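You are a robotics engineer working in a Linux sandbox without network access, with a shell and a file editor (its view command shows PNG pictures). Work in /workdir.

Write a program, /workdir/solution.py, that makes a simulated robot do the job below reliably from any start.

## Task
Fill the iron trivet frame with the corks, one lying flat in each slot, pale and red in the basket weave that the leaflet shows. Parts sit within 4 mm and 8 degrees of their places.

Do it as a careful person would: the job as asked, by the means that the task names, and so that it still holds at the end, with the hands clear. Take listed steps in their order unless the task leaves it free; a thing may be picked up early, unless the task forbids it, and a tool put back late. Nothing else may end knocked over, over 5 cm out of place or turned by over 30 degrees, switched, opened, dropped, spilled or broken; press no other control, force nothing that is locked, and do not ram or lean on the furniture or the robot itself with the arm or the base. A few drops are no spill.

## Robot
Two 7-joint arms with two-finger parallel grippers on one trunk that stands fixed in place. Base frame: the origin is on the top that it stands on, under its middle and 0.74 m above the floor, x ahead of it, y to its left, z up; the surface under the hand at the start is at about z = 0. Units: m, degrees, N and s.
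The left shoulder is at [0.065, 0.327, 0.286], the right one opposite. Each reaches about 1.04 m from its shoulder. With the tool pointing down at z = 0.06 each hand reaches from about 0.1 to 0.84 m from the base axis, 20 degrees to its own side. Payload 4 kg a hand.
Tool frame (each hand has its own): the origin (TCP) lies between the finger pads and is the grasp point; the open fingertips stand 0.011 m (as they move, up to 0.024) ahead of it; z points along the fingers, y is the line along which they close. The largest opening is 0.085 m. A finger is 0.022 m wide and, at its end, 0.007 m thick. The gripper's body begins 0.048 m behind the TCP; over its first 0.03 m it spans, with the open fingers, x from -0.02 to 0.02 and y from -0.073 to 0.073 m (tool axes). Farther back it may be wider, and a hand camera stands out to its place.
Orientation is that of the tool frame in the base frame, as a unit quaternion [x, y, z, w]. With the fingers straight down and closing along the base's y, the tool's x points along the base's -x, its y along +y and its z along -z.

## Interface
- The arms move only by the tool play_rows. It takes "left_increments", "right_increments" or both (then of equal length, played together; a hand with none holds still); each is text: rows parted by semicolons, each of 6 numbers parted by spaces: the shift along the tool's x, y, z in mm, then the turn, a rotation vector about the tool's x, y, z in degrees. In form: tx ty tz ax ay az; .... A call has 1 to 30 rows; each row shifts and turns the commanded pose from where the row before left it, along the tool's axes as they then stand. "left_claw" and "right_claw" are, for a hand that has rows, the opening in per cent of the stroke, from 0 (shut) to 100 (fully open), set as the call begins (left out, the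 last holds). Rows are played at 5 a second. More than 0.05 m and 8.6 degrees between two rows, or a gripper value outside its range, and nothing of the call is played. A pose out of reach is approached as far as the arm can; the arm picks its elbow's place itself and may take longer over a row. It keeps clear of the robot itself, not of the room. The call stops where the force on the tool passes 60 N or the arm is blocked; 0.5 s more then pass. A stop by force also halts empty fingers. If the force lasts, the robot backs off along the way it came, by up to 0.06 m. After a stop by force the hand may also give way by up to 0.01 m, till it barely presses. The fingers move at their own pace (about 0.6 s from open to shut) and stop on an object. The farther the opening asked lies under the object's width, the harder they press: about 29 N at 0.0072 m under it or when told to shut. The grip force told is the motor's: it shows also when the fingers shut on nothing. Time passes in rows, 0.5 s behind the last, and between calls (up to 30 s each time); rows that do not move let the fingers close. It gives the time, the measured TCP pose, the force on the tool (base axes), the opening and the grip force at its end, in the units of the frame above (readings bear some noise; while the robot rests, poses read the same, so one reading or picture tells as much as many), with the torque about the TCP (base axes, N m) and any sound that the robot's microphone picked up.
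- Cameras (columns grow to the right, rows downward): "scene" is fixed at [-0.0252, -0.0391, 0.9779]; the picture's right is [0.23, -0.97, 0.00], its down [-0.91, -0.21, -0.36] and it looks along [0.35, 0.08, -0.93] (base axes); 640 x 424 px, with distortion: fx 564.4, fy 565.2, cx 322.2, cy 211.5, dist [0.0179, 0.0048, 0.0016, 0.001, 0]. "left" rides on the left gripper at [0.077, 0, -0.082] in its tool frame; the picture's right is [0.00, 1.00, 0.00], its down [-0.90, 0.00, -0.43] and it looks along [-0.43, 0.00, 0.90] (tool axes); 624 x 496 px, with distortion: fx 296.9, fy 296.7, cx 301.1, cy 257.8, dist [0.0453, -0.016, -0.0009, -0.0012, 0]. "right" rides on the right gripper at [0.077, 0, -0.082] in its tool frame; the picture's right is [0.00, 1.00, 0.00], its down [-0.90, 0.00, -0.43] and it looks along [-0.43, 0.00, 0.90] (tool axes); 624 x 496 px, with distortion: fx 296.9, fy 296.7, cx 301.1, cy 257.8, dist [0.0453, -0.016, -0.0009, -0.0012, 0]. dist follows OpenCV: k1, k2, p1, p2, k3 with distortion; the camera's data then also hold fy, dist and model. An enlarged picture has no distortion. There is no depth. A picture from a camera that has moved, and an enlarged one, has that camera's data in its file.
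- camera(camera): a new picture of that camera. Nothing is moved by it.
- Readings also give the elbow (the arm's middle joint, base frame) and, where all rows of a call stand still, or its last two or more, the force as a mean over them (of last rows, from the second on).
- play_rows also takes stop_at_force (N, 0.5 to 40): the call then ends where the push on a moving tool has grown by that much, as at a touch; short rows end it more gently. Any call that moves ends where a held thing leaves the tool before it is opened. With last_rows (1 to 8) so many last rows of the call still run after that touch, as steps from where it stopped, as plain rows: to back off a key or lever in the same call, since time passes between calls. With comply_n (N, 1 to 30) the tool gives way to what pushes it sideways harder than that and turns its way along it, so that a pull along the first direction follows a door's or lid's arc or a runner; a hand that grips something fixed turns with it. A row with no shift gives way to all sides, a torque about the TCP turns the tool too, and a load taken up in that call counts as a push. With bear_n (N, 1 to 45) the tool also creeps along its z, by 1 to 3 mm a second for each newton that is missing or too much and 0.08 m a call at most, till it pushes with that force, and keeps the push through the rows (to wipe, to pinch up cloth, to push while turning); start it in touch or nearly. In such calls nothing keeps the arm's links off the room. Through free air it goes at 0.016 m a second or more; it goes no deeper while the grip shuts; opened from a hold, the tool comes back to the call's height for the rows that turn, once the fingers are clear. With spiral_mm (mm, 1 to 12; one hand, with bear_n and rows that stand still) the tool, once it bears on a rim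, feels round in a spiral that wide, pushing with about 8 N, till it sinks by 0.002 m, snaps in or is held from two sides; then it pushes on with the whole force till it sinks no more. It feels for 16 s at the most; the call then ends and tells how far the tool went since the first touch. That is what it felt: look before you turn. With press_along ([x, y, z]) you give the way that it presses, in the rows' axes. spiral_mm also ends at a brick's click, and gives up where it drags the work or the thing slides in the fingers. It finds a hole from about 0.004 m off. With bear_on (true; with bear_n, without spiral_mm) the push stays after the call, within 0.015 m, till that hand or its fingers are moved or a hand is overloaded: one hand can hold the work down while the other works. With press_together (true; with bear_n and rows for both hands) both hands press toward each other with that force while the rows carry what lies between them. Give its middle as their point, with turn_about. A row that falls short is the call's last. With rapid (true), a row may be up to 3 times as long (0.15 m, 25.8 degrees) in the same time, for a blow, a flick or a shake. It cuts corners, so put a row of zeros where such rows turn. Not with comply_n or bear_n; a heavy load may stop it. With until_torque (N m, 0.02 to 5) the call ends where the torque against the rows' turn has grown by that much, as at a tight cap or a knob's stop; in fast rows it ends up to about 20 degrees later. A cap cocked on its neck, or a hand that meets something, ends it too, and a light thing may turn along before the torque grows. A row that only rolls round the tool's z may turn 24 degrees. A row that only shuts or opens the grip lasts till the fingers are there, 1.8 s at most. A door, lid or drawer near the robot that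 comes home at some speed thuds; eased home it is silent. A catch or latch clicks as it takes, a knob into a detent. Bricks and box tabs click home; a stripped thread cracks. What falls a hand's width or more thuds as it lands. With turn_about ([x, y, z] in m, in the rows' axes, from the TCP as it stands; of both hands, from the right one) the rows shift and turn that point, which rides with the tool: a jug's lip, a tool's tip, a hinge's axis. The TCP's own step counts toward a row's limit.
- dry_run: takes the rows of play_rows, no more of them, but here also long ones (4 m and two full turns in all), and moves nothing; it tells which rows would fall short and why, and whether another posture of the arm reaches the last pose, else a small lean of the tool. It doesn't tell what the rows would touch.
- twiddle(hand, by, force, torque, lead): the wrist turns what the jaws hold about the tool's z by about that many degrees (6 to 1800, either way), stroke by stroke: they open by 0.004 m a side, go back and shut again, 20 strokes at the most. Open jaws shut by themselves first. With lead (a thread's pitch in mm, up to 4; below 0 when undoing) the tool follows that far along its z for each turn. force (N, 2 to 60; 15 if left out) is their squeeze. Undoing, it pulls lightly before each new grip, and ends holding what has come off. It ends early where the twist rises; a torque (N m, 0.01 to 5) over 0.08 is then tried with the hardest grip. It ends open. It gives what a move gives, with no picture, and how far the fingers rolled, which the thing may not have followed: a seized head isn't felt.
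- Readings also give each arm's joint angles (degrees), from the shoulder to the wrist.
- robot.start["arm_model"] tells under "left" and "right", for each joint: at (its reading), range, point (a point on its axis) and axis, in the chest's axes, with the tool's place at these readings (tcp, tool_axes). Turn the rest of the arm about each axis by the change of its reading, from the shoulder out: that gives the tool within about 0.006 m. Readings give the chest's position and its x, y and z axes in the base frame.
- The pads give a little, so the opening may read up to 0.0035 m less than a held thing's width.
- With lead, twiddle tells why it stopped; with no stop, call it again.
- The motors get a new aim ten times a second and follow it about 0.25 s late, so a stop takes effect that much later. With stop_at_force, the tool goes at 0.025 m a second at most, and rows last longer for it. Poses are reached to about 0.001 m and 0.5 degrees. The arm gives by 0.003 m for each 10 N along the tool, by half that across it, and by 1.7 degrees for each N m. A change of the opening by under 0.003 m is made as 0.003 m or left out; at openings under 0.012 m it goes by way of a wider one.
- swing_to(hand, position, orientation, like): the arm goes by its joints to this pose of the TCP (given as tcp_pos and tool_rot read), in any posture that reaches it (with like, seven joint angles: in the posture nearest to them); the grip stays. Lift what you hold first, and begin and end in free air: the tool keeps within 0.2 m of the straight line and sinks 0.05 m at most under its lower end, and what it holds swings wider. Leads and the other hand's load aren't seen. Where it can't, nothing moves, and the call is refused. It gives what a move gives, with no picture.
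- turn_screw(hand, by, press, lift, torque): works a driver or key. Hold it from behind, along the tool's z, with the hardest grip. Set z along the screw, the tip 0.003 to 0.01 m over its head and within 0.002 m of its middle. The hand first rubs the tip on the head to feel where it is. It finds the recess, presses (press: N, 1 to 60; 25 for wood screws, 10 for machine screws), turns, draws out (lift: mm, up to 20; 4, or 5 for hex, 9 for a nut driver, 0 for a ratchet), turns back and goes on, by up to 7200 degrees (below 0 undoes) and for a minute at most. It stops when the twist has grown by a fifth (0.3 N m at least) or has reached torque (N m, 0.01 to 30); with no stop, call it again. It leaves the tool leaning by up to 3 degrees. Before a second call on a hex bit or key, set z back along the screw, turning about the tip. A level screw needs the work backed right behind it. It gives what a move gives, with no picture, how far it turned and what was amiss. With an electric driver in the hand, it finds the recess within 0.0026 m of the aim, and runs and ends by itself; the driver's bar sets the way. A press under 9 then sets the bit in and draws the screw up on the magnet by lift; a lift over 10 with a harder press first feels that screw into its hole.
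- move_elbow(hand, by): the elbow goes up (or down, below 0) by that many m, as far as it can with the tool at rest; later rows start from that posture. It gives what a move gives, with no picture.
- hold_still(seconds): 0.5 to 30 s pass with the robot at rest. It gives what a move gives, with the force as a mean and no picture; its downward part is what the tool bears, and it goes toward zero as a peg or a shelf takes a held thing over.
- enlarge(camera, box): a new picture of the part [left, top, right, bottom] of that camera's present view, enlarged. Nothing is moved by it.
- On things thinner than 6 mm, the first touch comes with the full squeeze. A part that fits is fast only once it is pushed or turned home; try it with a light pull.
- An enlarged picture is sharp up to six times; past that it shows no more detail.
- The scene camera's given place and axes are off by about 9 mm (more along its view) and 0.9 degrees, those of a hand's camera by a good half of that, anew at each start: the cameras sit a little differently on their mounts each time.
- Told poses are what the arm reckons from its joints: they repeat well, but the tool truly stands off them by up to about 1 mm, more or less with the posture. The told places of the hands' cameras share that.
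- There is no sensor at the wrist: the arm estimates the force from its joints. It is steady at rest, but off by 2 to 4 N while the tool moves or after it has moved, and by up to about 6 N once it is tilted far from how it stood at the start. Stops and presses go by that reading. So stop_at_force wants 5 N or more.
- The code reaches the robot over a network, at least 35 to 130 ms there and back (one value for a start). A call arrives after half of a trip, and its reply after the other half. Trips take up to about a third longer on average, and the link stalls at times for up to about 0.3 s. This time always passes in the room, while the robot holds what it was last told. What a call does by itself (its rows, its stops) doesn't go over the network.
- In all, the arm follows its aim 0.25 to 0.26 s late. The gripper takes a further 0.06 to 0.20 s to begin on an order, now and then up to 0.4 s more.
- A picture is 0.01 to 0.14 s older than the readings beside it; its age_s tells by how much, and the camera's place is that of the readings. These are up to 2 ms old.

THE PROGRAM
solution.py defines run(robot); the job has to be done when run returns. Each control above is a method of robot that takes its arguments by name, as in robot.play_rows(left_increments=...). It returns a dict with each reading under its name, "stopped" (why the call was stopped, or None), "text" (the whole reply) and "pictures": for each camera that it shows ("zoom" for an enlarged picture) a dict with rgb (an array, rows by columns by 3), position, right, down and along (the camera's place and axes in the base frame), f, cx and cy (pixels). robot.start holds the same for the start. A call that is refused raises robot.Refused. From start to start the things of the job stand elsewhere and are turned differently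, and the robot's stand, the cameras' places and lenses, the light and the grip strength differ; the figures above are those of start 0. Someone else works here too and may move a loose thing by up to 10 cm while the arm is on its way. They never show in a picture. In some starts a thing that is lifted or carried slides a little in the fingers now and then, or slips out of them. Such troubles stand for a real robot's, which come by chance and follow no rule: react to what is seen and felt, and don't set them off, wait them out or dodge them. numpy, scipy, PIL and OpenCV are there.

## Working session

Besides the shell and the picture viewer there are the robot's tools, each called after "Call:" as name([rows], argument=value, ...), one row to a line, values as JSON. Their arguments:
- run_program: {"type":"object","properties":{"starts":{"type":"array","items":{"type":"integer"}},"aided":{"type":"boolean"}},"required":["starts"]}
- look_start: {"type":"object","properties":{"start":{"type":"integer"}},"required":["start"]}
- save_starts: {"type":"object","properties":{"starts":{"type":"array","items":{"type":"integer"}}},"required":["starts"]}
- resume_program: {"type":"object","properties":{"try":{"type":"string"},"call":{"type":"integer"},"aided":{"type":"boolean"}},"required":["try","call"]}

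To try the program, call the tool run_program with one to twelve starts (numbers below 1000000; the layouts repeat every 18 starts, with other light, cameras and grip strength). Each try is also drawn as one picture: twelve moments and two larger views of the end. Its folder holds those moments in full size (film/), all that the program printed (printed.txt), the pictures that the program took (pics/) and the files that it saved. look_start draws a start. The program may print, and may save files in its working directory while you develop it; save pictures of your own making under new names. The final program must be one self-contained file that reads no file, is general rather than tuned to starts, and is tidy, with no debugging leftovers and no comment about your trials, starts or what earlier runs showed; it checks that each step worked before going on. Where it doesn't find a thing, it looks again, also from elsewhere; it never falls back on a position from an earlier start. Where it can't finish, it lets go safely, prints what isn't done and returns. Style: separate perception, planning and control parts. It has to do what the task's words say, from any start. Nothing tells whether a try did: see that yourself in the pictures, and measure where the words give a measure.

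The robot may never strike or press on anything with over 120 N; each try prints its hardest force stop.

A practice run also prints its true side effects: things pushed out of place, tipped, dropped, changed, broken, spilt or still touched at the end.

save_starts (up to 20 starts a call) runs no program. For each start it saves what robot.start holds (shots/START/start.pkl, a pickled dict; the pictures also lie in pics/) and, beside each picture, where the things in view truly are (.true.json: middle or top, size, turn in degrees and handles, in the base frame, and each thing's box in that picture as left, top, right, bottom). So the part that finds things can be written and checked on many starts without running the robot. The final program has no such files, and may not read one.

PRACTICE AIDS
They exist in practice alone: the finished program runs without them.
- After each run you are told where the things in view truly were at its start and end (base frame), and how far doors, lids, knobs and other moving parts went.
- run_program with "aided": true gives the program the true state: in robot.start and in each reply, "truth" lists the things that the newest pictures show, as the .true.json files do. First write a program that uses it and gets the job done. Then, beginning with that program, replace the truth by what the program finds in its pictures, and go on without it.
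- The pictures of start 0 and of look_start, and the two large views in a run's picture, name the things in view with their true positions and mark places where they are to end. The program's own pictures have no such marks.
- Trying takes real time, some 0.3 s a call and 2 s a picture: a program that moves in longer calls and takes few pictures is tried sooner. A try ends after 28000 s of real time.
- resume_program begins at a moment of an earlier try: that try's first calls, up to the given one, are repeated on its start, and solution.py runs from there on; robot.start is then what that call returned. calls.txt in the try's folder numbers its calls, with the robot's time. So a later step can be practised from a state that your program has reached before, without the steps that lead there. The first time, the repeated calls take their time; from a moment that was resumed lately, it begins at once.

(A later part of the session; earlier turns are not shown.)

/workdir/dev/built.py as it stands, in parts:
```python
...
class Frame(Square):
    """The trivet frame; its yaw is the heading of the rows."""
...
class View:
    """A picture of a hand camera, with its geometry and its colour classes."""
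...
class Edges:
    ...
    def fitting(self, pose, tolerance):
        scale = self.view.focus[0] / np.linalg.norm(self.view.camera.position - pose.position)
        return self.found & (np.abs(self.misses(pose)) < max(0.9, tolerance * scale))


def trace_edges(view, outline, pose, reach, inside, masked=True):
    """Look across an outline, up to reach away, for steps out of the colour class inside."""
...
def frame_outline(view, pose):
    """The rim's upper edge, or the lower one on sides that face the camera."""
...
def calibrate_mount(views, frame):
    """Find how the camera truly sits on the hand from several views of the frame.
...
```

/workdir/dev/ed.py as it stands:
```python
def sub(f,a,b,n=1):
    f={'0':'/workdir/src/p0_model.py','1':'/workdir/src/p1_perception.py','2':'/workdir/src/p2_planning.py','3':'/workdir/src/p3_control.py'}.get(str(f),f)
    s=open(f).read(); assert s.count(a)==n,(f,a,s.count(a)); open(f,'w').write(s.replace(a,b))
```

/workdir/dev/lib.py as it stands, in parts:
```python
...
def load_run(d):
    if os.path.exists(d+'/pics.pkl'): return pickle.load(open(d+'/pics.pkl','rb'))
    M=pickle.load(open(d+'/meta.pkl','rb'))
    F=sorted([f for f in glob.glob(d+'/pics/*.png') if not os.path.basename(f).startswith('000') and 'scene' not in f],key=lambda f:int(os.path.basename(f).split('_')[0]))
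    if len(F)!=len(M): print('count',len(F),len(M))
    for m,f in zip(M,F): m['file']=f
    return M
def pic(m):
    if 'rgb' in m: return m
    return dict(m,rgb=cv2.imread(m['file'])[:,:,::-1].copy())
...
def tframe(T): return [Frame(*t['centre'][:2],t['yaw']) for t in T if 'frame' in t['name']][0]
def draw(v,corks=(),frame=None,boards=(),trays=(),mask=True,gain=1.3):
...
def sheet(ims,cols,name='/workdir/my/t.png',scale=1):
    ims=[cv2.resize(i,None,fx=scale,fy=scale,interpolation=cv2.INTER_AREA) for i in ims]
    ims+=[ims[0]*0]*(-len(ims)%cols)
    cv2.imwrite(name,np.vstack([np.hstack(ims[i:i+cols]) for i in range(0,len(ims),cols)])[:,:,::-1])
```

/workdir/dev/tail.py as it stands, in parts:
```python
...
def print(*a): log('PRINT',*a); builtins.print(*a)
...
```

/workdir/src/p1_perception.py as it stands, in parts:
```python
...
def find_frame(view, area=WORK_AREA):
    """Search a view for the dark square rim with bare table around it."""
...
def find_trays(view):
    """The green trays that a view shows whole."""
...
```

Call:
run_program(starts=[216,217,218,219,220,221,222,223,224,225], aided=true)

```text
start 216: the program ran to its end; ended at 934 s after 544 calls; force stops 0; side effects: none; picture: runs/018_start216/film.png
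truly, at the start (base frame, m): iron trivet frame middle [0.283, 0.046, 0.01], turned 90.0 degrees; pale cork middle [0.189, 0.289, 0.016], turned 87.0 degrees; pale cork middle [0.338, -0.221, 0.016], turned 5.0 degrees; wine-dyed cork middle [0.193, 0.213, 0.016], turned 93.0 degrees; wine-dyed cork middle [0.337, 0.221, 0.016], turned 108.0 degrees; pale cork middle [0.256, 0.369, 0.016], turned 102.0 degrees; pale cork middle [0.258, -0.153, 0.016], turned 111.0 degrees; wine-dyed cork middle [0.184, 0.365, 0.016], turned 85.0 degrees; wine-dyed cork middle [0.265, 0.217, 0.016], turned 7.0 degrees; pale cork middle [0.261, 0.293, 0.016], turned -10.0 degrees; pale cork middle [0.275, -0.304, 0.016], turned 7.0 degrees; wine-dyed cork middle [0.203, -0.312, 0.016], turned 95.0 degrees; wine-dyed cork middle [0.346, -0.296, 0.016], turned 100.0 degrees; pale cork middle [0.267, -0.228, 0.016], turned 7.0 degrees; pale cork middle [0.328, 0.373, 0.016], turned -4.0 degrees; wine-dyed cork middle [0.195, -0.236, 0.016], turned -8.0 degrees
truly, at the end (base frame, m): iron trivet frame middle [0.283, 0.046, 0.01], turned 90.0 degrees; pale cork middle [0.217, 0.097, 0.02], turned 0.0 degrees; pale cork middle [0.321, 0.098, 0.02], turned 0.0 degrees; wine-dyed cork middle [0.283, 0.111, 0.02], turned 91.0 degrees; wine-dyed cork middle [0.335, 0.06, 0.02], turned 90.0 degrees; pale cork middle [0.244, 0.097, 0.02], turned -179.0 degrees; pale cork middle [0.348, -0.006, 0.02], turned -180.0 degrees; wine-dyed cork middle [0.231, 0.059, 0.02], turned -90.0 degrees; wine-dyed cork middle [0.232, 0.032, 0.02], turned -90.0 degrees; pale cork middle [0.219, -0.007, 0.02], turned -179.0 degrees; pale cork middle [0.296, 0.046, 0.02], turned 0.0 degrees; wine-dyed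 cork middle [0.282, 0.084, 0.02], turned -90.0 degrees; wine-dyed cork middle [0.334, 0.034, 0.02], turned 90.0 degrees; pale cork middle [0.269, 0.047, 0.02], turned 0.0 degrees; pale cork middle [0.245, -0.006, 0.02], turned 0.0 degrees; wine-dyed cork middle [0.283, -0.018, 0.02], turned 91.0 degrees
Setback: injected slip.
Setback: injected slip.
Setback: injected slip.
Setback: the left arm stopped: stopped in row 2 (left hand): the held thing left the tool; the commanded pose is now the measured one.
Setback: injected slip.
Done: a cork lies flat in each slot.
TRUTH worst mm/deg [1.4 1. ] n 15 clock 933.8

start 217: the program ran to its end; ended at 750 s after 476 calls; force stops 0; side effects: none; picture: runs/018_start217/film.png
truly, at the start (base frame, m): iron trivet frame middle [0.409, 0.01, 0.01], turned 171.0 degrees; pale cork middle [0.198, 0.277, 0.016], turned 87.0 degrees; pale cork middle [0.423, -0.306, 0.016], turned -21.0 degrees; wine-dyed cork middle [0.204, 0.201, 0.016], turned 94.0 degrees; wine-dyed cork middle [0.347, 0.211, 0.016], turned 109.0 degrees; pale cork middle [0.265, 0.357, 0.016], turned 103.0 degrees; pale cork middle [0.38, -0.211, 0.016], turned 86.0 degrees; wine-dyed cork middle [0.193, 0.352, 0.016], turned 85.0 degrees; wine-dyed cork middle [0.275, 0.206, 0.016], turned 7.0 degrees; pale cork middle [0.27, 0.282, 0.016], turned -10.0 degrees; pale cork middle [0.33, -0.354, 0.016], turned -19.0 degrees; wine-dyed cork middle [0.262, -0.331, 0.016], turned 70.0 degrees; wine-dyed cork middle [0.398, -0.378, 0.016], turned 75.0 degrees; pale cork middle [0.355, -0.282, 0.016], turned -19.0 degrees; pale cork middle [0.337, 0.362, 0.016], turned -4.0 degrees; wine-dyed cork middle [0.287, -0.259, 0.016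], turned -34.0 degrees
truly, at the end (base frame, m): iron trivet frame middle [0.409, 0.01, 0.01], turned 171.0 degrees; pale cork middle [0.368, 0.081, 0.02], turned -99.0 degrees; pale cork middle [0.451, -0.062, 0.02], turned 81.0 degrees; wine-dyed cork middle [0.389, -0.039, 0.02], turned -8.0 degrees; wine-dyed cork middle [0.345, 0.02, 0.02], turned 172.0 degrees; pale cork middle [0.407, -0.002, 0.02], turned 82.0 degrees; pale cork middle [0.353, -0.021, 0.02], turned 81.0 degrees; wine-dyed cork middle [0.43, 0.059, 0.02], turned 171.0 degrees; wine-dyed cork middle [0.448, 0.005, 0.02], turned -8.0 degrees; pale cork middle [0.455, -0.035, 0.02], turned -98.0 degrees; pale cork middle [0.47, 0.066, 0.02], turned -98.0 degrees; wine-dyed cork middle [0.404, 0.063, 0.02], turned 172.0 degrees; wine-dyed cork middle [0.473, 0.001, 0.02], turned 171.0 degrees; pale cork middle [0.364, 0.056, 0.02], turned -98.0 degrees; pale cork middle [0.467, 0.04, 0.02], turned 81.0 degrees; wine-dyed cork middle [0.372, 0.016, 0.02], turned -8.0 degrees
Setback: injected slip.
Setback: injected slip.
Done: a cork lies flat in each slot.
TRUTH worst mm/deg [1.8 1. ] n 15 clock 750.2

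start 218: the program ran to its end; ended at 968 s after 588 calls; force stops 0; side effects: none; picture: runs/018_start218/film.png
truly, at the start (base frame, m): iron trivet frame middle [0.388, 0.005, 0.01], turned -10.0 degrees; pale cork middle [0.242, 0.304, 0.016], turned 70.0 degrees; pale cork middle [0.445, -0.287, 0.016], turned -2.0 degrees; wine-dyed cork middle [0.224, 0.23, 0.016], turned 77.0 degrees; wine-dyed cork middle [0.364, 0.197, 0.016], turned 91.0 degrees; pale cork middle [0.33, 0.361, 0.016], turned 85.0 degrees; pale cork middle [0.373, -0.21, 0.016], turned 104.0 degrees; wine-dyed cork middle [0.26, 0.378, 0.016], turned 68.0 degrees; wine-dyed cork middle [0.294, 0.214, 0.016], turned -10.0 degrees; pale cork middle [0.312, 0.288, 0.016], turned -27.0 degrees; pale cork middle [0.372, -0.362, 0.016], turned 0.0 degrees; wine-dyed cork middle [0.3, -0.361, 0.016], turned 88.0 degrees; wine-dyed cork middle [0.444, -0.363, 0.016], turned 93.0 degrees; pale cork middle [0.373, -0.286, 0.016], turned 0.0 degrees; pale cork middle [0.4, 0.345, 0.016], turned -21.0 degrees; wine-dyed cork middle [0.301, -0.285, 0.016], turned -15.0 degrees
truly, at the end (base frame, m): iron trivet frame middle [0.388, 0.005, 0.01], turned -10.0 degrees; pale cork middle [0.387, -0.007, 0.02], turned 80.0 degrees; pale cork middle [0.432, -0.043, 0.02], turned 80.0 degrees; wine-dyed cork middle [0.366, -0.044, 0.02], turned -10.0 degrees; wine-dyed cork middle [0.325, 0.016, 0.02], turned -10.0 degrees; pale cork middle [0.389, 0.017, 0.02], turned 80.0 degrees; pale cork middle [0.331, -0.024, 0.02], turned 79.0 degrees; wine-dyed cork middle [0.425, -0.002, 0.02], turned -10.0 degrees; wine-dyed cork middle [0.452, -0.006, 0.02], turned -9.0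 degrees; pale cork middle [0.327, -0.049, 0.02], turned -99.0 degrees; pale cork middle [0.349, 0.077, 0.02], turned -100.0 degrees; wine-dyed cork middle [0.41, 0.053, 0.02], turned 170.0 degrees; wine-dyed cork middle [0.391, -0.048, 0.02], turned 170.0 degrees; pale cork middle [0.343, 0.052, 0.02], turned -100.0 degrees; pale cork middle [0.45, 0.06, 0.02], turned -100.0 degrees; wine-dyed cork middle [0.384, 0.058, 0.02], turned -9.0 degrees
Setback: injected slip.
Setback: injected slip.
Setback: injected slip.
Setback: injected slip.
Setback: injected slip.
Setback: injected slip.
Setback: the views of the frame do not agree.
Done: a cork lies flat in each slot.
TRUTH worst mm/deg [1.8 1. ] n 15 clock 968.0

start 219: the program ran to its end; ended at 1012 s after 581 calls; force stops 0; side effects: none; picture: runs/018_start219/film.png
truly, at the start (base frame, m): iron trivet frame middle [0.325, 0.501, 0.01], turned -90.0 degrees; pale cork middle [0.191, 0.807, 0.016], turned 64.0 degrees; pale cork middle [0.334, 0.266, 0.016], turned 4.0 degrees; wine-dyed cork middle [0.166, 0.735, 0.016], turned 71.0 degrees; wine-dyed cork middle [0.303, 0.688, 0.016], turned 86.0 degrees; pale cork middle [0.284, 0.856, 0.016], turned 80.0 degrees; pale cork middle [0.254, 0.335, 0.016], turned 111.0 degrees; wine-dyed cork middle [0.216, 0.879, 0.016], turned 62.0 degrees; wine-dyed cork middle [0.234, 0.712, 0.016], turned -16.0 degrees; pale cork middle [0.259, 0.784, 0.016], turned -33.0 degrees; pale cork middle [0.27, 0.183, 0.016], turned 6.0 degrees; wine-dyed cork middle [0.198, 0.176, 0.016], turned 95.0 degrees; wine-dyed cork middle [0.342, 0.191, 0.016], turned 100.0 degrees; pale cork middle [0.262, 0.259, 0.016], turned 6.0 degrees; pale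 cork middle [0.352, 0.832, 0.016], turned -27.0 degrees; wine-dyed cork middle [0.191, 0.251, 0.016], turned -9.0 degrees
truly, at the end (base frame, m): iron trivet frame middle [0.325, 0.501, 0.01], turned -90.0 degrees; pale cork middle [0.363, 0.552, 0.02], turned 180.0 degrees; pale cork middle [0.338, 0.499, 0.02], turned 0.0 degrees; wine-dyed cork middle [0.273, 0.488, 0.02], turned 89.0 degrees; wine-dyed cork middle [0.377, 0.514, 0.02], turned 90.0 degrees; pale cork middle [0.363, 0.448, 0.02], turned -1.0 degrees; pale cork middle [0.286, 0.553, 0.02], turned 180.0 degrees; wine-dyed cork middle [0.324, 0.436, 0.02], turned -90.0 degrees; wine-dyed cork middle [0.324, 0.463, 0.02], turned -90.0 degrees; pale cork middle [0.39, 0.553, 0.02], turned 180.0 degrees; pale cork middle [0.312, 0.5, 0.02], turned 0.0 degrees; wine-dyed cork middle [0.326, 0.539, 0.02], turned 90.0 degrees; wine-dyed cork middle [0.325, 0.566, 0.02], turned 90.0 degrees; pale cork middle [0.26, 0.449, 0.02], turned 0.0 degrees; pale cork middle [0.389, 0.448, 0.02], turned 180.0 degrees; wine-dyed cork middle [0.273, 0.514, 0.02], turned -90.0 degrees
Setback: injected slip.
Setback: injected slip.
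Setback: injected slip.
Setback: injected slip.
Setback: the frame is not where it was.
Setback: the frame has been moved.
Done: a cork lies flat in each slot.
TRUTH worst mm/deg [2. 1.] n 15 clock 1012.2

start 220: the program ran to its end; ended at 1124 s after 640 calls; force stops 0; side effects: none; picture: runs/018_start220/film.png
truly, at the start (base frame, m): iron trivet frame middle [0.225, 0.061, 0.01], turned 100.0 degrees; pale cork middle [0.185, 0.313, 0.016], turned 81.0 degrees; pale cork middle [0.363, -0.223, 0.016], turned -7.0 degrees; wine-dyed cork middle [0.182, 0.237, 0.016], turned 88.0 degrees; wine-dyed cork middle [0.326, 0.232, 0.016], turned 103.0 degrees; pale cork middle [0.26, 0.386, 0.016], turned 97.0 degrees; pale cork middle [0.298, -0.141, 0.016], turned 100.0 degrees; wine-dyed cork middle [0.188, 0.389, 0.016], turned 79.0 degrees; wine-dyed cork middle [0.254, 0.234, 0.016], turned 1.0 degrees; pale cork middle [0.257, 0.31, 0.016], turned -16.0 degrees; pale cork middle [0.284, -0.292, 0.016], turned -5.0 degrees; wine-dyed cork middle [0.213, -0.286, 0.016], turned 84.0 degrees; wine-dyed cork middle [0.356, -0.299, 0.016], turned 89.0 degrees; pale cork middle [0.291, -0.217, 0.016], turned -5.0 degrees; pale cork middle [0.332, 0.384, 0.016], turned -10.0 degrees; wine-dyed cork middle [0.219, -0.211, 0.016], turned -20.0 degrees
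truly, at the end (base frame, m): iron trivet frame middle [0.225, 0.061, 0.01], turned 100.0 degrees; pale cork middle [0.152, 0.101, 0.02], turned -170.0 degrees; pale cork middle [0.254, 0.119, 0.02], turned -171.0 degrees; wine-dyed cork middle [0.176, 0.039, 0.02], turned 100.0 degrees; wine-dyed cork middle [0.231, 0.023, 0.02], turned 100.0 degrees; pale cork middle [0.178, 0.105, 0.02], turned 10.0 degrees; pale cork middle [0.297, 0.021, 0.02], turned -172.0 degrees; wine-dyed cork middle [0.172, 0.065, 0.02], turned -79.0 degrees; wine-dyed cork middle [0.218, 0.099, 0.02], turned 100.0 degrees; pale cork middle [0.171, -0.001, 0.02], turned -170.0 degrees; pale cork middle [0.237, 0.063, 0.02], turned 10.0 degrees; wine-dyed cork middle [0.235, -0.002, 0.02], turned 100.0 degrees; wine-dyed cork middle [0.274, 0.082, 0.02], turned 100.0 degrees; pale cork middle [0.272, 0.017, 0.02], turned 10.0 degrees; pale cork middle [0.212, 0.059, 0.02], turned -170.0 degrees; wine-dyed cork middle [0.278, 0.057, 0.02], turned -80.0 degrees
Setback: injected slip.
Setback: the cork is not where it was seen.
Setback: the frame is not where it was.
Setback: the frame has been moved.
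Setback: injected slip.
Setback: injected slip.
Done: a cork lies flat in each slot.
TRUTH worst mm/deg [1.6 2. ] n 15 clock 1124.3

start 221: the program ran to its end; ended at 845 s after 505 calls; force stops 0; side effects: none; picture: runs/018_start221/film.png
truly, at the start (base frame, m): iron trivet frame middle [0.404, 0.001, 0.01], turned -91.0 degrees; pale cork middle [0.195, 0.248, 0.016], turned 85.0 degrees; pale cork middle [0.372, -0.265, 0.016], turned -1.0 degrees; wine-dyed cork middle [0.198, 0.172, 0.016], turned 92.0 degrees; wine-dyed cork middle [0.342, 0.177, 0.016], turned 107.0 degrees; pale cork middle [0.3, -0.189, 0.016], turned 105.0 degrees; wine-dyed cork middle [0.27, 0.175, 0.016], turned 5.0 degrees; pale cork middle [0.267, 0.251, 0.016], turned -12.0 degrees; pale cork middle [0.301, -0.341, 0.016], turned 1.0 degrees; wine-dyed cork middle [0.229, -0.342, 0.016], turned 89.0 degrees; wine-dyed cork middle [0.373, -0.341, 0.016], turned 94.0 degrees; pale cork middle [0.3, -0.265, 0.016], turned 1.0 degrees; pale cork middle [0.336, 0.329, 0.016], turned -5.0 degrees; wine-dyed cork middle [0.228, -0.266, 0.016], turned -14.0 degrees; wine-dyed cork middle [0.339, 0.253, 0.016], turned 8.0 degrees; pale cork middle [0.228, -0.19, 0.016], turned 81.0 degrees
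truly, at the end (base frame, m): iron trivet frame middle [0.404, 0.001, 0.01], turned -91.0 degrees; pale cork middle [0.444, 0.051, 0.02], turned -1.0 degrees; pale cork middle [0.47, 0.051, 0.02], turned -2.0 degrees; wine-dyed cork middle [0.456, -0.013, 0.02], turned 89.0 degrees; wine-dyed cork middle [0.457, 0.012, 0.02], turned 88.0 degrees; pale cork middle [0.442, -0.051, 0.02], turned -1.0 degrees; pale cork middle [0.391, 0.0, 0.02], turned 179.0 degrees; wine-dyed cork middle [0.352, -0.01, 0.02], turned -91.0 degrees; wine-dyed cork middle [0.403, -0.038, 0.02], turned -90.0 degrees; pale cork middle [0.468, -0.052, 0.02], turned -1.0 degrees; pale cork middle [0.339, -0.049, 0.02], turned 0.0 degrees; wine-dyed cork middle [0.352, 0.016, 0.02], turned -91.0 degrees; wine-dyed cork middle [0.405, 0.039, 0.02], turned 89.0 degrees; pale cork middle [0.364, -0.049, 0.02], turned 179.0 degrees; pale cork middle [0.342, 0.054, 0.02], turned 179.0 degrees; wine-dyed cork middle [0.406, 0.065, 0.02], turned -91.0 degrees
Setback: injected slip.
Setback: injected slip.
Setback: injected slip.
Setback: injected slip.
Done: a cork lies flat in each slot.
TRUTH worst mm/deg [2.1 1. ] n 15 clock 845.0

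start 222: the program ran to its end; ended at 905 s after 565 calls; force stops 0; side effects: none; picture: runs/018_start222/film.png
truly, at the start (base frame, m): iron trivet frame middle [0.324, 0.005, 0.01], turned 176.0 degrees; pale cork middle [0.18, 0.246, 0.016], turned 86.0 degrees; pale cork middle [0.35, -0.275, 0.016], turned -7.0 degrees; wine-dyed cork middle [0.184, 0.17, 0.016], turned 93.0 degrees; wine-dyed cork middle [0.328, 0.177, 0.016], turned 108.0 degrees; pale cork middle [0.248, 0.325, 0.016], turned 102.0 degrees; pale cork middle [0.285, -0.192, 0.016], turned 99.0 degrees; wine-dyed cork middle [0.176, 0.322, 0.016], turned 84.0 degrees; wine-dyed cork middle [0.256, 0.173, 0.016], turned 6.0 degrees; pale cork middle [0.252, 0.249, 0.016], turned -11.0 degrees; pale cork middle [0.27, -0.344, 0.016], turned -5.0 degrees; wine-dyed cork middle [0.199, -0.337, 0.016], turned 83.0 degrees; wine-dyed cork middle [0.342, -0.351, 0.016], turned 88.0 degrees; pale cork middle [0.278, -0.268, 0.016], turned -5.0 degrees; pale cork middle [0.32, 0.329, 0.016], turned -5.0 degrees; wine-dyed cork middle [0.206, -0.261, 0.016], turned -20.0 degrees
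truly, at the end (base frame, m): iron trivet frame middle [0.324, 0.005, 0.01], turned 176.0 degrees; pale cork middle [0.369, -0.063, 0.02], turned 86.0 degrees; pale cork middle [0.324, -0.008, 0.02], turned 86.0 degrees; wine-dyed cork middle [0.307, -0.045, 0.02], turned -4.0 degrees; wine-dyed cork middle [0.259, 0.01, 0.02], turned 176.0 degrees; pale cork middle [0.269, -0.03, 0.02], turned 85.0 degrees; wine-dyed cork middle [0.341, 0.056, 0.02], turned -5.0 degrees; wine-dyed cork middle [0.316, 0.058, 0.02], turned -4.0 degrees; pale cork middle [0.268, -0.056, 0.02], turned -94.0 degrees; wine-dyed cork middle [0.388, 0.0, 0.02], turned 176.0 degrees; pale cork middle [0.325, 0.017, 0.02], turned -94.0 degrees; pale cork middle [0.373, -0.037, 0.02], turned -94.0 degrees; wine-dyed cork middle [0.363, 0.002, 0.02], turned 175.0 degrees; wine-dyed cork middle [0.332, -0.048, 0.02], turned -4.0 degrees; pale cork middle [0.381, 0.065, 0.02], turned -94.0 degrees; pale cork middle [0.379, 0.039, 0.02], turned 86.0 degrees
Setback: injected slip.
Setback: injected slip.
Setback: injected slip.
Done: a cork lies flat in each slot.
TRUTH worst mm/deg [2.4 1. ] n 15 clock 905.0

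start 223: the program ran to its end; ended at 1032 s after 599 calls; force stops 0; side effects: none; picture: runs/018_start223/film.png
truly, at the start (base frame, m): iron trivet frame middle [0.383, 0.119, 0.01], turned -93.0 degrees; pale cork middle [0.213, 0.387, 0.016], turned 78.0 degrees; pale cork middle [0.317, -0.171, 0.016], turned -5.0 degrees; wine-dyed cork middle [0.207, 0.311, 0.016], turned 85.0 degrees; wine-dyed cork middle [0.35, 0.299, 0.016], turned 100.0 degrees; pale cork middle [0.292, 0.456, 0.016], turned 94.0 degrees; pale cork middle [0.25, -0.091, 0.016], turned 101.0 degrees; wine-dyed cork middle [0.22, 0.463, 0.016], turned 76.0 degrees; wine-dyed cork middle [0.279, 0.305, 0.016], turned -2.0 degrees; pale cork middle [0.285, 0.381, 0.016], turned -19.0 degrees; pale cork middle [0.241, -0.243, 0.016], turned -3.0 degrees; wine-dyed cork middle [0.169, -0.239, 0.016], turned 86.0 degrees; wine-dyed cork middle [0.313, -0.247, 0.016], turned 91.0 degrees; pale cork middle [0.245, -0.167, 0.016], turned -3.0 degrees; pale cork middle [0.364, 0.45, 0.016], turned -13.0 degrees; wine-dyed cork middle [0.173, -0.163, 0.016], turned -18.0 degrees
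truly, at the end (base frame, m): iron trivet frame middle [0.383, 0.119, 0.01], turned -93.0 degrees; pale cork middle [0.322, 0.174, 0.02], turned 177.0 degrees; pale cork middle [0.419, 0.065, 0.02], turned -3.0 degrees; wine-dyed cork middle [0.331, 0.108, 0.02], turned -93.0 degrees; wine-dyed cork middle [0.387, 0.183, 0.02], turned 87.0 degrees; pale cork middle [0.317, 0.07, 0.02], turned -3.0 degrees; pale cork middle [0.451, 0.167, 0.02], turned 177.0 degrees; wine-dyed cork middle [0.333, 0.134, 0.02], turned 87.0 degrees; wine-dyed cork middle [0.386, 0.157, 0.02], turned -93.0 degrees; pale cork middle [0.371, 0.12, 0.02], turned -3.0 degrees; pale cork middle [0.445, 0.063, 0.02], turned -3.0 degrees; wine-dyed cork middle [0.381, 0.055, 0.02], turned 87.0 degrees; wine-dyed cork middle [0.436, 0.128, 0.02], turned 87.0 degrees; pale cork middle [0.424, 0.169, 0.02], turned -3.0 degrees; pale cork middle [0.342, 0.069, 0.02], turned 177.0 degrees; wine-dyed cork middle [0.435, 0.102, 0.02], turned 87.0 degrees
Setback: injected slip.
Setback: injected slip.
Setback: the cork is not where it was seen.
Setback: injected slip.
Setback: injected slip.
Setback: the cork does not lie still.
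Done: a cork lies flat in each slot.
TRUTH worst mm/deg [1.7 0. ] n 15 clock 1031.7

start 224: the program ran to its end; ended at 857 s after 550 calls; force stops 0; side effects: none; picture: runs/018_start224/film.png
truly, at the start (base frame, m): iron trivet frame middle [0.3, 0.055, 0.01], turned -8.0 degrees; pale cork middle [0.218, 0.34, 0.016], turned 79.0 degrees; pale cork middle [0.333, -0.214, 0.016], turned -3.0 degrees; wine-dyed cork middle [0.212, 0.264, 0.016], turned 86.0 degrees; wine-dyed cork middle [0.356, 0.254, 0.016], turned 101.0 degrees; pale cork middle [0.295, 0.411, 0.016], turned 95.0 degrees; pale cork middle [0.263, -0.136, 0.016], turned 103.0 degrees; wine-dyed cork middle [0.223, 0.416, 0.016], turned 77.0 degrees; wine-dyed cork middle [0.284, 0.259, 0.016], turned -1.0 degrees; pale cork middle [0.29, 0.335, 0.016], turned -18.0 degrees; pale cork middle [0.259, -0.288, 0.016], turned -1.0 degrees; wine-dyed cork middle [0.187, -0.286, 0.016], turned 87.0 degrees; wine-dyed cork middle [0.331, -0.29, 0.016], turned 92.0 degrees; pale cork middle [0.261, -0.212, 0.016], turned -1.0 degrees; pale cork middle [0.367, 0.405, 0.016], turned -12.0 degrees; wine-dyed cork middle [0.189, -0.21, 0.016], turned -16.0 degrees
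truly, at the end (base frame, m): iron trivet frame middle [0.3, 0.055, 0.01], turned -8.0 degrees; pale cork middle [0.361, 0.112, 0.02], turned -98.0 degrees; pale cork middle [0.243, 0.023, 0.02], turned 82.0 degrees; wine-dyed cork middle [0.32, 0.105, 0.02], turned -7.0 degrees; wine-dyed cork middle [0.236, 0.063, 0.02], turned 172.0 degrees; pale cork middle [0.357, 0.086, 0.02], turned -98.0 degrees; pale cork middle [0.241, -0.002, 0.02], turned 82.0 degrees; wine-dyed cork middle [0.364, 0.047, 0.02], turned 172.0 degrees; wine-dyed cork middle [0.295, 0.108, 0.02], turned -8.0 degrees; pale cork middle [0.302, 0.068, 0.02], turned -97.0 degrees; pale cork middle [0.347, 0.011, 0.02], turned 82.0 degrees; wine-dyed cork middle [0.262, 0.061, 0.02], turned 172.0 degrees; wine-dyed cork middle [0.28, 0.005, 0.02], turned 173.0 degrees; pale cork middle [0.344, -0.016, 0.02], turned 82.0 degrees; pale cork middle [0.254, 0.1, 0.02], turned -97.0 degrees; wine-dyed cork middle [0.307, 0.002, 0.02], turned -8.0 degrees
Setback: injected slip.
Setback: injected slip.
Setback: injected slip.
Setback: injected slip.
Setback: the cork is not where it was seen.
Done: a cork lies flat in each slot.
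TRUTH worst mm/deg [2.1 1. ] n 15 clock 856.8

start 225: the program ran to its end; ended at 875 s after 513 calls; force stops 0; side effects: none; picture: runs/018_start225/film.png
truly, at the start (base frame, m): iron trivet frame middle [0.264, 0.047, 0.01], turned -6.0 degrees; pale cork middle [0.177, 0.318, 0.016], turned 81.0 degrees; pale cork middle [0.37, -0.223, 0.016], turned -6.0 degrees; wine-dyed cork middle [0.174, 0.242, 0.016], turned 88.0 degrees; wine-dyed cork middle [0.318, 0.237, 0.016], turned 103.0 degrees; pale cork middle [0.251, 0.392, 0.016], turned 97.0 degrees; pale cork middle [0.304, -0.142, 0.016], turned 101.0 degrees; wine-dyed cork middle [0.18, 0.394, 0.016], turned 79.0 degrees; wine-dyed cork middle [0.246, 0.24, 0.016], turned 1.0 degrees; pale cork middle [0.249, 0.316, 0.016], turned -16.0 degrees; pale cork middle [0.293, -0.294, 0.016], turned -4.0 degrees; wine-dyed cork middle [0.221, -0.289, 0.016], turned 85.0 degrees; wine-dyed cork middle [0.365, -0.299, 0.016], turned 90.0 degrees; pale cork middle [0.298, -0.218, 0.016], turned -4.0 degrees; pale cork middle [0.323, 0.389, 0.016], turned -10.0 degrees; wine-dyed cork middle [0.226, -0.213, 0.016], turned -19.0 degrees
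truly, at the end (base frame, m): iron trivet frame middle [0.264, 0.047, 0.01], turned -6.0 degrees; pale cork middle [0.32, 0.08, 0.02], turned -96.0 degrees; pale cork middle [0.262, 0.034, 0.02], turned 84.0 degrees; wine-dyed cork middle [0.283, 0.097, 0.02], turned -6.0 degrees; wine-dyed cork middle [0.225, 0.051, 0.02], turned -6.0 degrees; pale cork middle [0.22, 0.117, 0.02], turned -96.0 degrees; pale cork middle [0.206, -0.012, 0.02], turned 84.0 degrees; wine-dyed cork middle [0.257, 0.1, 0.02], turned 174.0 degrees; wine-dyed cork middle [0.328, 0.04, 0.02], turned 174.0 degrees; pale cork middle [0.216, 0.091, 0.02], turned 84.0 degrees; pale cork middle [0.323, 0.106, 0.02], turned 85.0 degrees; wine-dyed cork middle [0.246, -0.003, 0.02], turned 174.0 degrees; wine-dyed cork middle [0.2, 0.053, 0.02], turned 173.0 degrees; pale cork middle [0.309, -0.023, 0.02], turned 84.0 degrees; pale cork middle [0.265, 0.059, 0.02], turned -95.0 degrees; wine-dyed cork middle [0.272, -0.005, 0.02], turned -6.0 degrees
Setback: the cork is not where it was seen.
Setback: injected slip.
Setback: injected slip.
Done: a cork lies flat in each slot.
TRUTH worst mm/deg [1.2 1. ] n 15 clock 874.5
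```

```bash
cd /workdir; grep -B9 -A6 "held thing left" runs/018_start216/log.txt | cut -c1-260; echo; grep -B12 -A8 "do not agree" runs/018_start218/log.txt | cut -c1-330; echo;  grep -B7 -A12 "not lie still" runs/018_start223/log.txt | grep -v "  pic.*stereo" | cut -c1-400
```

```text
 290.9 INSPECT_FRAME ()
 313.5    pic 33 look_from<_stereo_views
 315.9    pic 34 look_from<_stereo_views
 318.8    pic 35 look_from<_stereo_views
 318.8 STATE frame [281.5  45.6  90.2] filled 2 covered {(1, 0, -1)} trays [array([255., 299.,   3.]), array([ 265., -232.,    6.])] boards [array([460.,  99.,  -4., 220.])] loose Counter({'red': 8, 'pale': 8}) [('red', array([301., -24.,  31.]), 154, -1, 0.71
 318.8  target left red [301. -24.  31.] 154 -1 sup 0.71 cost 9.5
 328.7    pic 36 look_again<pick
 328.7 PICK left red [301. -24.  31.] ends pos [299. -27.  50.] yaw -123 lean 10 off [-0. -0. 20.] cost 8.4 sup 0.65 err [-0.5 -1.1 -0.2]
 334.9 STOP clock: 334.9 left_tcp_pos: [0.2978, -0.0264, 0.0528] left_tool_rot: [0.875, 0.476, 0.079, -0.036] left_contact_force: [-1.6, 1.8, 1.9] left_mean force: [-2.91, 1.31, 4.26] left_wrist_torque: [0.0, -0.19, 0.0] left_width: 0.04 left_gripper_force: 0.
 334.9 PRINT Setback: the left arm stopped: stopped in row 2 (left hand): the held thing left the tool; the commanded pose is now the measured one.
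 336.3 INSPECT_FRAME ()
 351.9    pic 37 look_from<_stereo_views
 354.7    pic 38 look_from<_stereo_views
 357.6    pic 39 look_from<_stereo_views
 357.6 STATE frame [282.   45.1  90.3] filled 2 covered {(1, 0, -1)} trays [array([255., 299.,   3.]), array([ 265., -232.,    6.])] boards [array([460.,  99.,  -4., 220.])] loose Counter({'pale': 8, 'red': 7}) []
 371.6    pic 40 look_from<check_doubtful_slot

 850.3   letgo pos [445.  35.  53.] yaw 80 lean 0 inhand [ 0.5 -0.1 20. ] z 32.7 w 0.046 F [0.9, -0.8, -0.3]
 851.5  settle (2, 2, -1)
 855.4   feel 0.032 pos [445.  35.  57.] yaw 80 lean 0 dz -0.0 [0.5, -0.5, 1.1]
 856.6    pic 117 settle<g
 856.6 SEATED (2, 2, -1) None
 856.6 PARK right
 872.6    pic 118 look_from<calibrate
 875.8    pic 119 look_from<calibrate
 879.9    pic 120 look_from<calibrate
 883.0    pic 121 look_from<calibrate
 883.0 CAL None
 887.5    pic 122 look_from<_overviews
 887.5 PRINT Setback: the views of the frame do not agree.
 887.5 INSPECT_FRAME ()
 893.4    pic 123 look_from<calibrate
 896.7    pic 124 look_from<calibrate
 900.7    pic 125 look_from<calibrate
 903.8    pic 126 look_from<calibrate
 903.8 CAL (array([-1.2, -0. , 11.9]), [0.14, -0.3, 0.27], array([386.5,   5.8, -10. ]))
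 907.6    pic 127 look_from<_stereo_views
 910.0    pic 128 look_from<_stereo_views

 829.2    pic 104 look_from<calibrate
 832.2    pic 105 look_from<calibrate
 832.2 CAL (array([-1.3, -1.5, -0.4]), [-0.25, -0.01, 0.28], array([384. , 118.1,  87.1]))
 832.2  target right red [224. 228.  11.] 75 0 sup 0.96 cost 3.5
 845.4    pic 106 look_again<pick
 852.4    pic 107 look_again<pick
 859.6    pic 108 look_again<pick
 859.6 PRINT Setback: the cork does not lie still.
 860.9 EXAMINE (array([0.2, 0.2]),)
 878.0 STATE frame [384.  118.1  87.1] filled 15 covered set() trays [array([ 245., -170.,   87.]), array([287., 381.,  85.])] boards [array([534., 112.,  -6., 224.])] loose Counter({'pale': 2, 'red': 1}) [('red', array([224., 229.,  12.]), 76, 1, 0.92)]
 878.0 INSPECT_FRAME ()
 890.6 STATE frame [383.9 118.2  87.1] filled 15 covered set() trays [array([ 245., -170.,   87.]), array([287., 381.,  85.])] boards [array([534., 112.,  -6., 224.])] loose Counter({'pale': 2, 'red': 1}) [('red', array([224., 229.,  12.]), 76, 1, 0.92)]
 890.6  target right red [224. 229.  12.] 76 1 sup 0.92 cost 3.2
 902.3    pic 115 look_again<pick
```

```bash
cd /workdir/dev && cat > t55.py <<'E'
from lib import *
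import built
M=load_run('/workdir/runs/018_start218')
vs=[View(pic(m),m['width'],m['mount'],m['tone']) for m in M[118:122]]
f=Frame(*M[118]['frame']); print(f,tframe(M[118]['truth']))
ims=[draw(v,frame=f) for v in vs]
ls=built.least_squares
def spy(*a,**k):
    r=ls(*a,**k); print(r.x[:3]*1e3,r.x[3:6],r.x[6:8]*1e3,r.x[8]); spy.x=r.x; return r
built.least_squares=spy
print(calibrate_mount(vs,f))
ims+=[draw(v,frame=Frame(*spy.x[6:])) for v in vs]
p=Frame(*spy.x[6:]).pose
for v in vs:
    e=trace_edges(v,frame_outline(v,p),p,0.0015,'iron'); print(e.fitting(p,0.0008).sum(),e.visible.sum())
sheet(ims,4,scale=0.7)
E
python3 t55.py; grep -h "CAL" ../runs/01[2-8]*/log.txt | grep -v None | sed 's/.*CAL (array(\[//; s/\]).*//' | tr -d ' ' | python3 -c "
import sys,numpy as np
A=np.array([[float(x) for x in l.split(',')] for l in sys.stdin]); print(len(A),A.std(0),np.abs(A).max(0))"; grep -c "CAL None" ../runs/0*/log.txt | grep -v ":0"
```

```text
Frame(x=np.float64(0.38795525826273725), y=np.float64(0.0054510427823874896), yaw=np.float64(-9.82497277084427)) Frame(x=0.388, y=0.005, yaw=-10.0)
[-1.5   0.31 11.89] [ 0.25 -0.29  0.35] [386.46   5.75] -10.08373840245283
[-1.52  0.23 11.9 ] [ 0.23 -0.29  0.36] [386.46   5.74] -10.086818706174977
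[-1.53  0.16 11.87] [ 0.21 -0.28  0.36] [386.45   5.76] -10.08096024738438
[-1.47  0.14 11.81] [ 0.19 -0.29  0.36] [386.48   5.81] -10.082578937035867
[-1.32  0.2  11.73] [ 0.17 -0.3   0.37] [386.57   5.92] -10.089547722668845
None
260 284
160 274
281 288
266 288
49 [2.65974042 2.82834172 6.39542214] [ 6.4  5.4 15.2]
../runs/018_start218/log.txt:1
```

View /workdir/my/t.png

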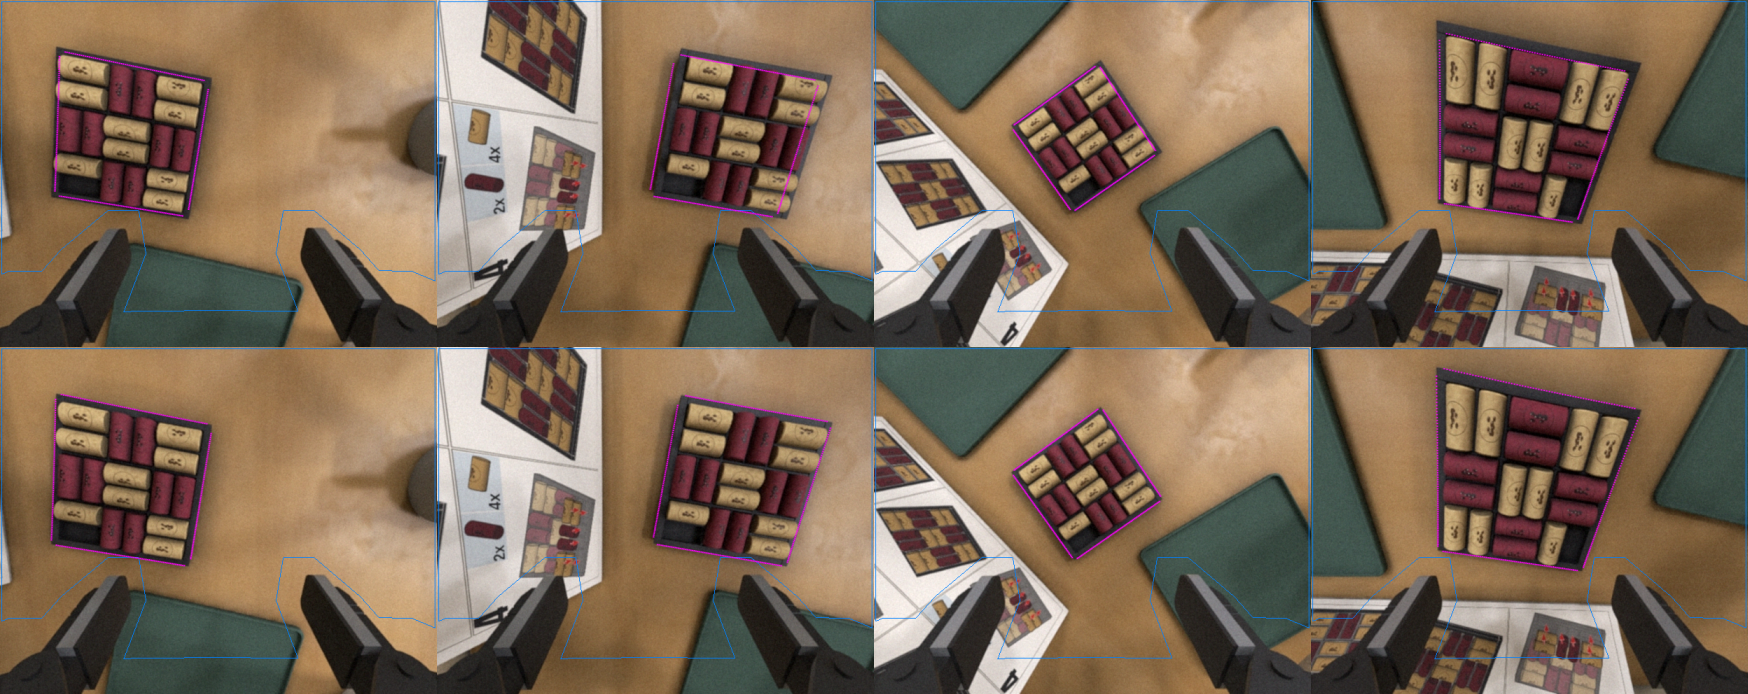

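```bash
cd /workdir/dev && cat > e6.py <<'E'
from ed import sub
sub(1,'''    spread = np.array([0.005] * 3 + [0.6] * 3 + [0.02, 0.02, 5.0])''','''    spread = np.array([0.005, 0.005, 0.008] + [0.6] * 3 + [0.02, 0.02, 5.0])''')
sub(1,'''    agreed = all(e.fitting(pose, 0.0008).sum() > 0.6 * e.visible.sum() for e in edges)
    if not agreed or np.abs((values - prior) / spread)[:6].max() > 4:''','''    shares = [e.fitting(pose, 0.0008).sum() / max(e.visible.sum(), 1) for e in edges]
    if min(shares) < 0.35 or np.mean(shares) < 0.6 or (np.abs(values) > 4 * spread)[:6].any():''')
E
python3 e6.py; cat > t56.py <<'E'
from lib import *
from multiprocessing import Pool
runs=sorted(glob.glob('/workdir/runs/018*')+glob.glob('/workdir/runs/017*'))
def one(d):
    M=load_run(d); out=[]
    cal=[i for i,m in enumerate(M) if 'calibrate' in m['tag']][:4]; h=M[cal[0]]['hand']
    mount=[m['mount'] for m in M if m['hand']==h and m['mount'] is not None][0]; T=tframe(M[0]['truth']) if any('frame' in t['name'] for t in M[0]['truth']) else tframe(M[cal[0]]['truth'])
    for z in (-0.022,0.022):
        def V(m):
            p=pic(m); p['position']=np.array(p['position'])+np.array(p['along'])*(mount[2]-z); return View(p,m['width'])
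        ov=[V(m) for m in M[:cal[0]] if m['hand']==h]
        fs=[find_frame(v) for v in ov]; good=[f for f in fs if f and np.hypot(f.x-T.x,f.y-T.y)<0.04]
        r=good and calibrate_mount([V(M[i]) for i in cal],good[-1])
        out.append((len(ov),len(good),sum(len(find_trays(v)) for v in ov),r and (r[0][:3]*1e3).round(1).tolist()))
    return d[-3:],out
with Pool(2) as p:
    for r in p.map(one,runs): print(r)
E
time python3 t56.py
```

```text
('208', [(4, 4, 5, [-4.2, -1.2, -22.0]), (4, 4, 5, [-4.2, -1.2, 22.0])])
('209', [(4, 3, 4, [3.8, 0.4, -22.0]), (4, 3, 4, [3.8, 0.4, 22.0])])
('210', [(4, 4, 6, [-2.5, -3.0, -22.0]), (4, 4, 4, [-2.5, -3.0, 22.0])])
('211', [(4, 4, 6, [0.8, 3.3, -22.0]), (4, 4, 6, [0.8, 3.3, 22.0])])
('212', [(4, 2, 4, [5.0, 5.3, -22.0]), (4, 2, 4, [5.0, 5.3, 22.0])])
('213', [(4, 2, 4, [-0.3, 0.6, -22.0]), (4, 2, 4, [-0.3, 0.6, 22.0])])
('214', [(4, 4, 6, [0.3, 2.6, -22.0]), (4, 4, 6, [0.3, 2.7, 22.0])])
('215', [(4, 2, 5, [-2.3, -0.4, -22.0]), (4, 2, 5, [-2.3, -0.4, 22.0])])
('216', [(4, 3, 4, [0.5, -2.8, -22.0]), (4, 3, 1, [0.5, -2.8, 22.0])])
('217', [(4, 4, 5, [0.1, 2.6, -22.0]), (4, 4, 4, [0.1, 2.6, 22.0])])
('218', [(4, 4, 5, [0.6, 4.3, -22.0]), (4, 4, 5, [0.6, 4.3, 22.0])])
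('219', [(4, 4, 5, [-0.9, -1.4, -22.0]), (4, 4, 5, [-0.9, -1.4, 22.0])])
('220', [(4, 3, 4, [1.4, 0.8, -22.0]), (4, 3, 3, [1.4, 0.8, 22.0])])
('221', [(4, 4, 5, [-4.7, -2.5, -22.0]), (4, 4, 5, [-4.7, -2.5, 22.0])])
('222', [(4, 4, 5, [-2.9, -0.3, -22.0]), (4, 4, 5, [-2.8, -0.3, 22.0])])
('223', [(4, 4, 4, [-1.1, -4.8, -22.0]), (4, 4, 4, [-1.1, -4.8, 22.0])])
('224', [(4, 3, 4, [4.8, 3.0, -22.0]), (4, 3, 4, [4.8, 3.0, 22.0])])
('225', [(4, 3, 4, [3.5, -2.0, -22.0]), (4, 3, 5, [3.5, -2.0, 22.0])])
real	0m45.063s
user	1m26.058s
sys	0m2.514s
```

```bash
cd /workdir && for s in 216 217 218 219 220 221 222 223 224 225; do echo == $s; grep -E "FAULT|PUSH|PRINT S|MOVED|FLIPPED" runs/018_start$s/log.txt | grep -v injected | awk '{printf "%s %s %s; ", $1,$2,($2=="PRINT"? $5" "$7" "$8 : $3)} END{print ""}'; done; grep -h "  feel" runs/01[78]*/log.txt | awk '{for(i=1;i<=NF;i++) if($i=="dz") print $(i+1)}' | sort -n | sed -n '1p;$p;' ; grep -h "PUSH" runs/01[78]*/log.txt | awk '{for(i=1;i<=NF;i++) if($i=="dz") printf "%s ", $(i+1)}'
```

```text
== 216
121.7 FAULT slip_lift; 176.9 FAULT slip_over; 267.1 FAULT slip_way; 285.9 MOVED wine-dyed; 334.9 PRINT left stopped: stopped; 376.6 PUSH touch; 419.3 FAULT across; 474.8 FAULT across; 502.7 FAULT across; 553.3 FAULT slip_over; 561.7 MOVED pale; 614.2 PUSH touch; 
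== 217
109.9 FAULT slip_over; 122.2 MOVED pale; 171.9 PUSH touch; 256.3 FAULT frame; 448.5 FAULT slip_way; 457.5 MOVED wine-dyed; 568.8 FAULT across; 662.4 FAULT cork; 710.0 FAULT across; 
== 218
83.0 FAULT slip_way; 95.1 MOVED pale; 207.6 FAULT slip_over; 307.5 FAULT slip_over; 464.9 FAULT slip_way; 480.7 MOVED pale; 529.8 FAULT slip_over; 632.3 FAULT frame; 664.8 FAULT slip_lift; 887.5 PRINT views the frame; 
== 219
122.6 FAULT across; 169.7 FAULT slip_way; 183.1 MOVED wine-dyed; 236.7 FAULT slip_over; 297.6 PUSH touch; 439.2 FAULT slip_way; 449.0 MOVED wine-dyed; 514.0 FAULT along; 521.8 PUSH touch; 615.5 FAULT slip_over; 696.0 FAULT frame; 703.1 PRINT frame not where; 718.3 MOVED wine-dyed; 737.4 PRINT frame been moved.; 
== 220
222.0 FAULT slip_over; 320.9 FAULT across; 355.9 FAULT cork; 361.5 PRINT cork not where; 426.4 FAULT along; 433.3 PUSH touch; 465.5 FAULT frame; 472.1 PRINT frame not where; 535.0 PRINT frame been moved.; 568.9 FAULT slip_over; 706.8 FAULT slip_over; 724.5 MOVED pale; 765.6 PUSH touch; 
== 221
189.0 FAULT slip_way; 203.6 MOVED pale; 260.1 PUSH touch; 371.6 FAULT slip_lift; 489.2 FAULT across; 645.6 FAULT slip_over; 728.4 FAULT slip_way; 745.6 MOVED pale; 
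== 222
193.3 FAULT slip_over; 204.9 MOVED pale; 253.5 PUSH touch; 374.0 FAULT slip_over; 385.0 MOVED pale; 430.9 PUSH touch; 474.2 FAULT across; 572.6 FAULT across; 596.9 FAULT slip_way; 610.6 MOVED pale; 683.5 FAULT along; 691.2 PUSH touch; 731.4 FAULT across; 746.7 MOVED wine-dyed; 789.5 MOVED wine-dyed; 
== 223
217.2 FAULT slip_lift; 272.1 FAULT slip_over; 388.1 FAULT frame; 508.8 FAULT cork; 514.2 PRINT cork not where; 610.1 FAULT slip_over; 626.3 MOVED pale; 667.5 PUSH touch; 707.3 FAULT slip_way; 722.8 MOVED wine-dyed; 859.6 PRINT cork not lie; 948.8 FAULT along; 956.1 PUSH touch; 
== 224
119.7 FAULT slip_way; 164.4 FAULT slip_over; 181.1 MOVED pale; 227.5 PUSH touch; 269.4 FAULT along; 276.4 PUSH touch; 316.9 FAULT across; 337.1 FAULT slip_way; 352.4 MOVED pale; 425.1 FAULT slip_over; 484.2 FAULT cork; 488.8 PRINT cork not where; 
== 225
166.4 FAULT cork; 170.8 PRINT cork not where; 272.5 FAULT along; 280.4 PUSH touch; 402.6 FAULT slip_way; 412.5 MOVED pale; 533.5 FAULT slip_lift; 643.7 FAULT along; 651.6 PUSH touch; 
-1.8
0.7
6.8 6.9 6.8 6.7 6.8 7.2 6.8 6.1 7.0 6.6 12.9 13.5 6.6 6.5 6.9 6.8 6.9 13.3 6.1 6.5 6.6 7.0 6.7 5.1 8.1 6.1 6.1 6.5 6.5 6.5 7.2 7.1 6.8 6.5 
```

```bash
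cd /workdir && grep -E "MOVED|PICK .* red" runs/018_start222/log.txt | cut -c1-170; grep -E "MOVED" runs/018_start219/log.txt | cut -c1-170; awk '$1>700 && $1<720' runs/018_start219/log.txt | cut -c1-150
```

```text
 128.1 PICK right red [184. 169.  16.] ends pos [184. 169.  36.] yaw -87 lean 0 off [-0.  0. 20.] cost 0.0 sup 1.00 err [ 0.  -1.3  0. ]
 155.0 PICK right red [324. 252.  16.] ends pos [324. 252.  36.] yaw -171 lean 0 off [ 0. -0. 20.] cost 0.0 sup 0.96 err False
 204.9 MOVED pale cork [0.372, -0.064, 0.025] 135.0 104
 308.5 PICK right red [328. 176.  16.] ends pos [327. 179.  36.] yaw 108 lean 10 off [-0.  0. 20.] cost 0.5 sup 1.00 err [ 0.7 -0.4 -0. ]
 334.8 PICK right red [ 342. -351.   16.] ends pos [ 342. -347.   36.] yaw 88 lean 10 off [-0.  0. 20.] cost 0.8 sup 1.00 err [-0.1  0.1 -0. ]
 385.0 MOVED pale cork [0.325, -0.006, 0.025] 161.0 104
 492.1 PICK right red [ 207. -262.   16.] ends pos [ 216. -266.   33.] yaw -20 lean 30 off [-0. -0. 20.] cost 1.7 sup 1.00 err [ 0.6 -1.2 -0. ]
 523.7 PICK right red [ 199. -337.   16.] ends pos [ 197. -352.   30.] yaw -97 lean 45 off [ 0. -0. 20.] cost 2.9 sup 1.00 err [ 0.  -0.5  0. ]
 610.6 MOVED pale cork [0.283, -0.019, 0.041] 63.0 88
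 670.1 PICK right red [256. 173.  16.] ends pos [256. 173.  36.] yaw -174 lean 0 off [ 0. -0. 20.] cost 1.2 sup 1.00 err [ 0.7 -0.5  0.1]
 719.5 PICK right red [177. 321.  16.] SIDES pos [180. 321.  35.] yaw 174 lean -10 off [-0.   0.  19.5] cost 12.6 sup 1.00 err [1.  0.1 0.2]
 746.7 MOVED wine-dyed cork [0.171, 0.313, 0.016] 84.0 90
 764.5 PICK right red [172. 313.  16.] SIDES pos [175. 313.  35.] yaw 175 lean -10 off [-0.   0.  19.5] cost 12.6 sup 0.98 err [0.6 0.1 0.1]
 789.5 MOVED wine-dyed cork [0.184, 0.309, 0.016] 85.0 90
 808.0 PICK right red [184. 308.  16.] ends pos [183. 298.  33.] yaw -95 lean 30 off [ 0.  0. 20.] cost 2.0 sup 1.00 err [ 0.2 -1.3  0. ]
 183.1 MOVED wine-dyed cork [0.19, 0.432, 0.011] -100.0 90
 449.0 MOVED wine-dyed cork [0.332, 0.375, 0.018] 67.0 84
 718.3 MOVED wine-dyed cork [0.298, 0.711, 0.016] 97.0 90
 701.5    pic 78 measure_load<bring_over
 703.1    pic 79 measure_load<bring_over
 703.1 PRINT Setback: the frame is not where it was.
 708.1    pic 80 measure_load<carry_to_tray
 710.9   letgo pos [299. 703.  37.] yaw -83 lean 0 inhand [ 0.7  0.4 19.3] z 17.9 w 0.0473 F [-2.7, -1.8, 4.1]
 713.6 EXAMINE (array([0.3, 0.7]),)
 718.3 MOVED wine-dyed cork [0.298, 0.711, 0.016] 97.0 90
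 718.3    pic 81 look_from<_stereo_views
```

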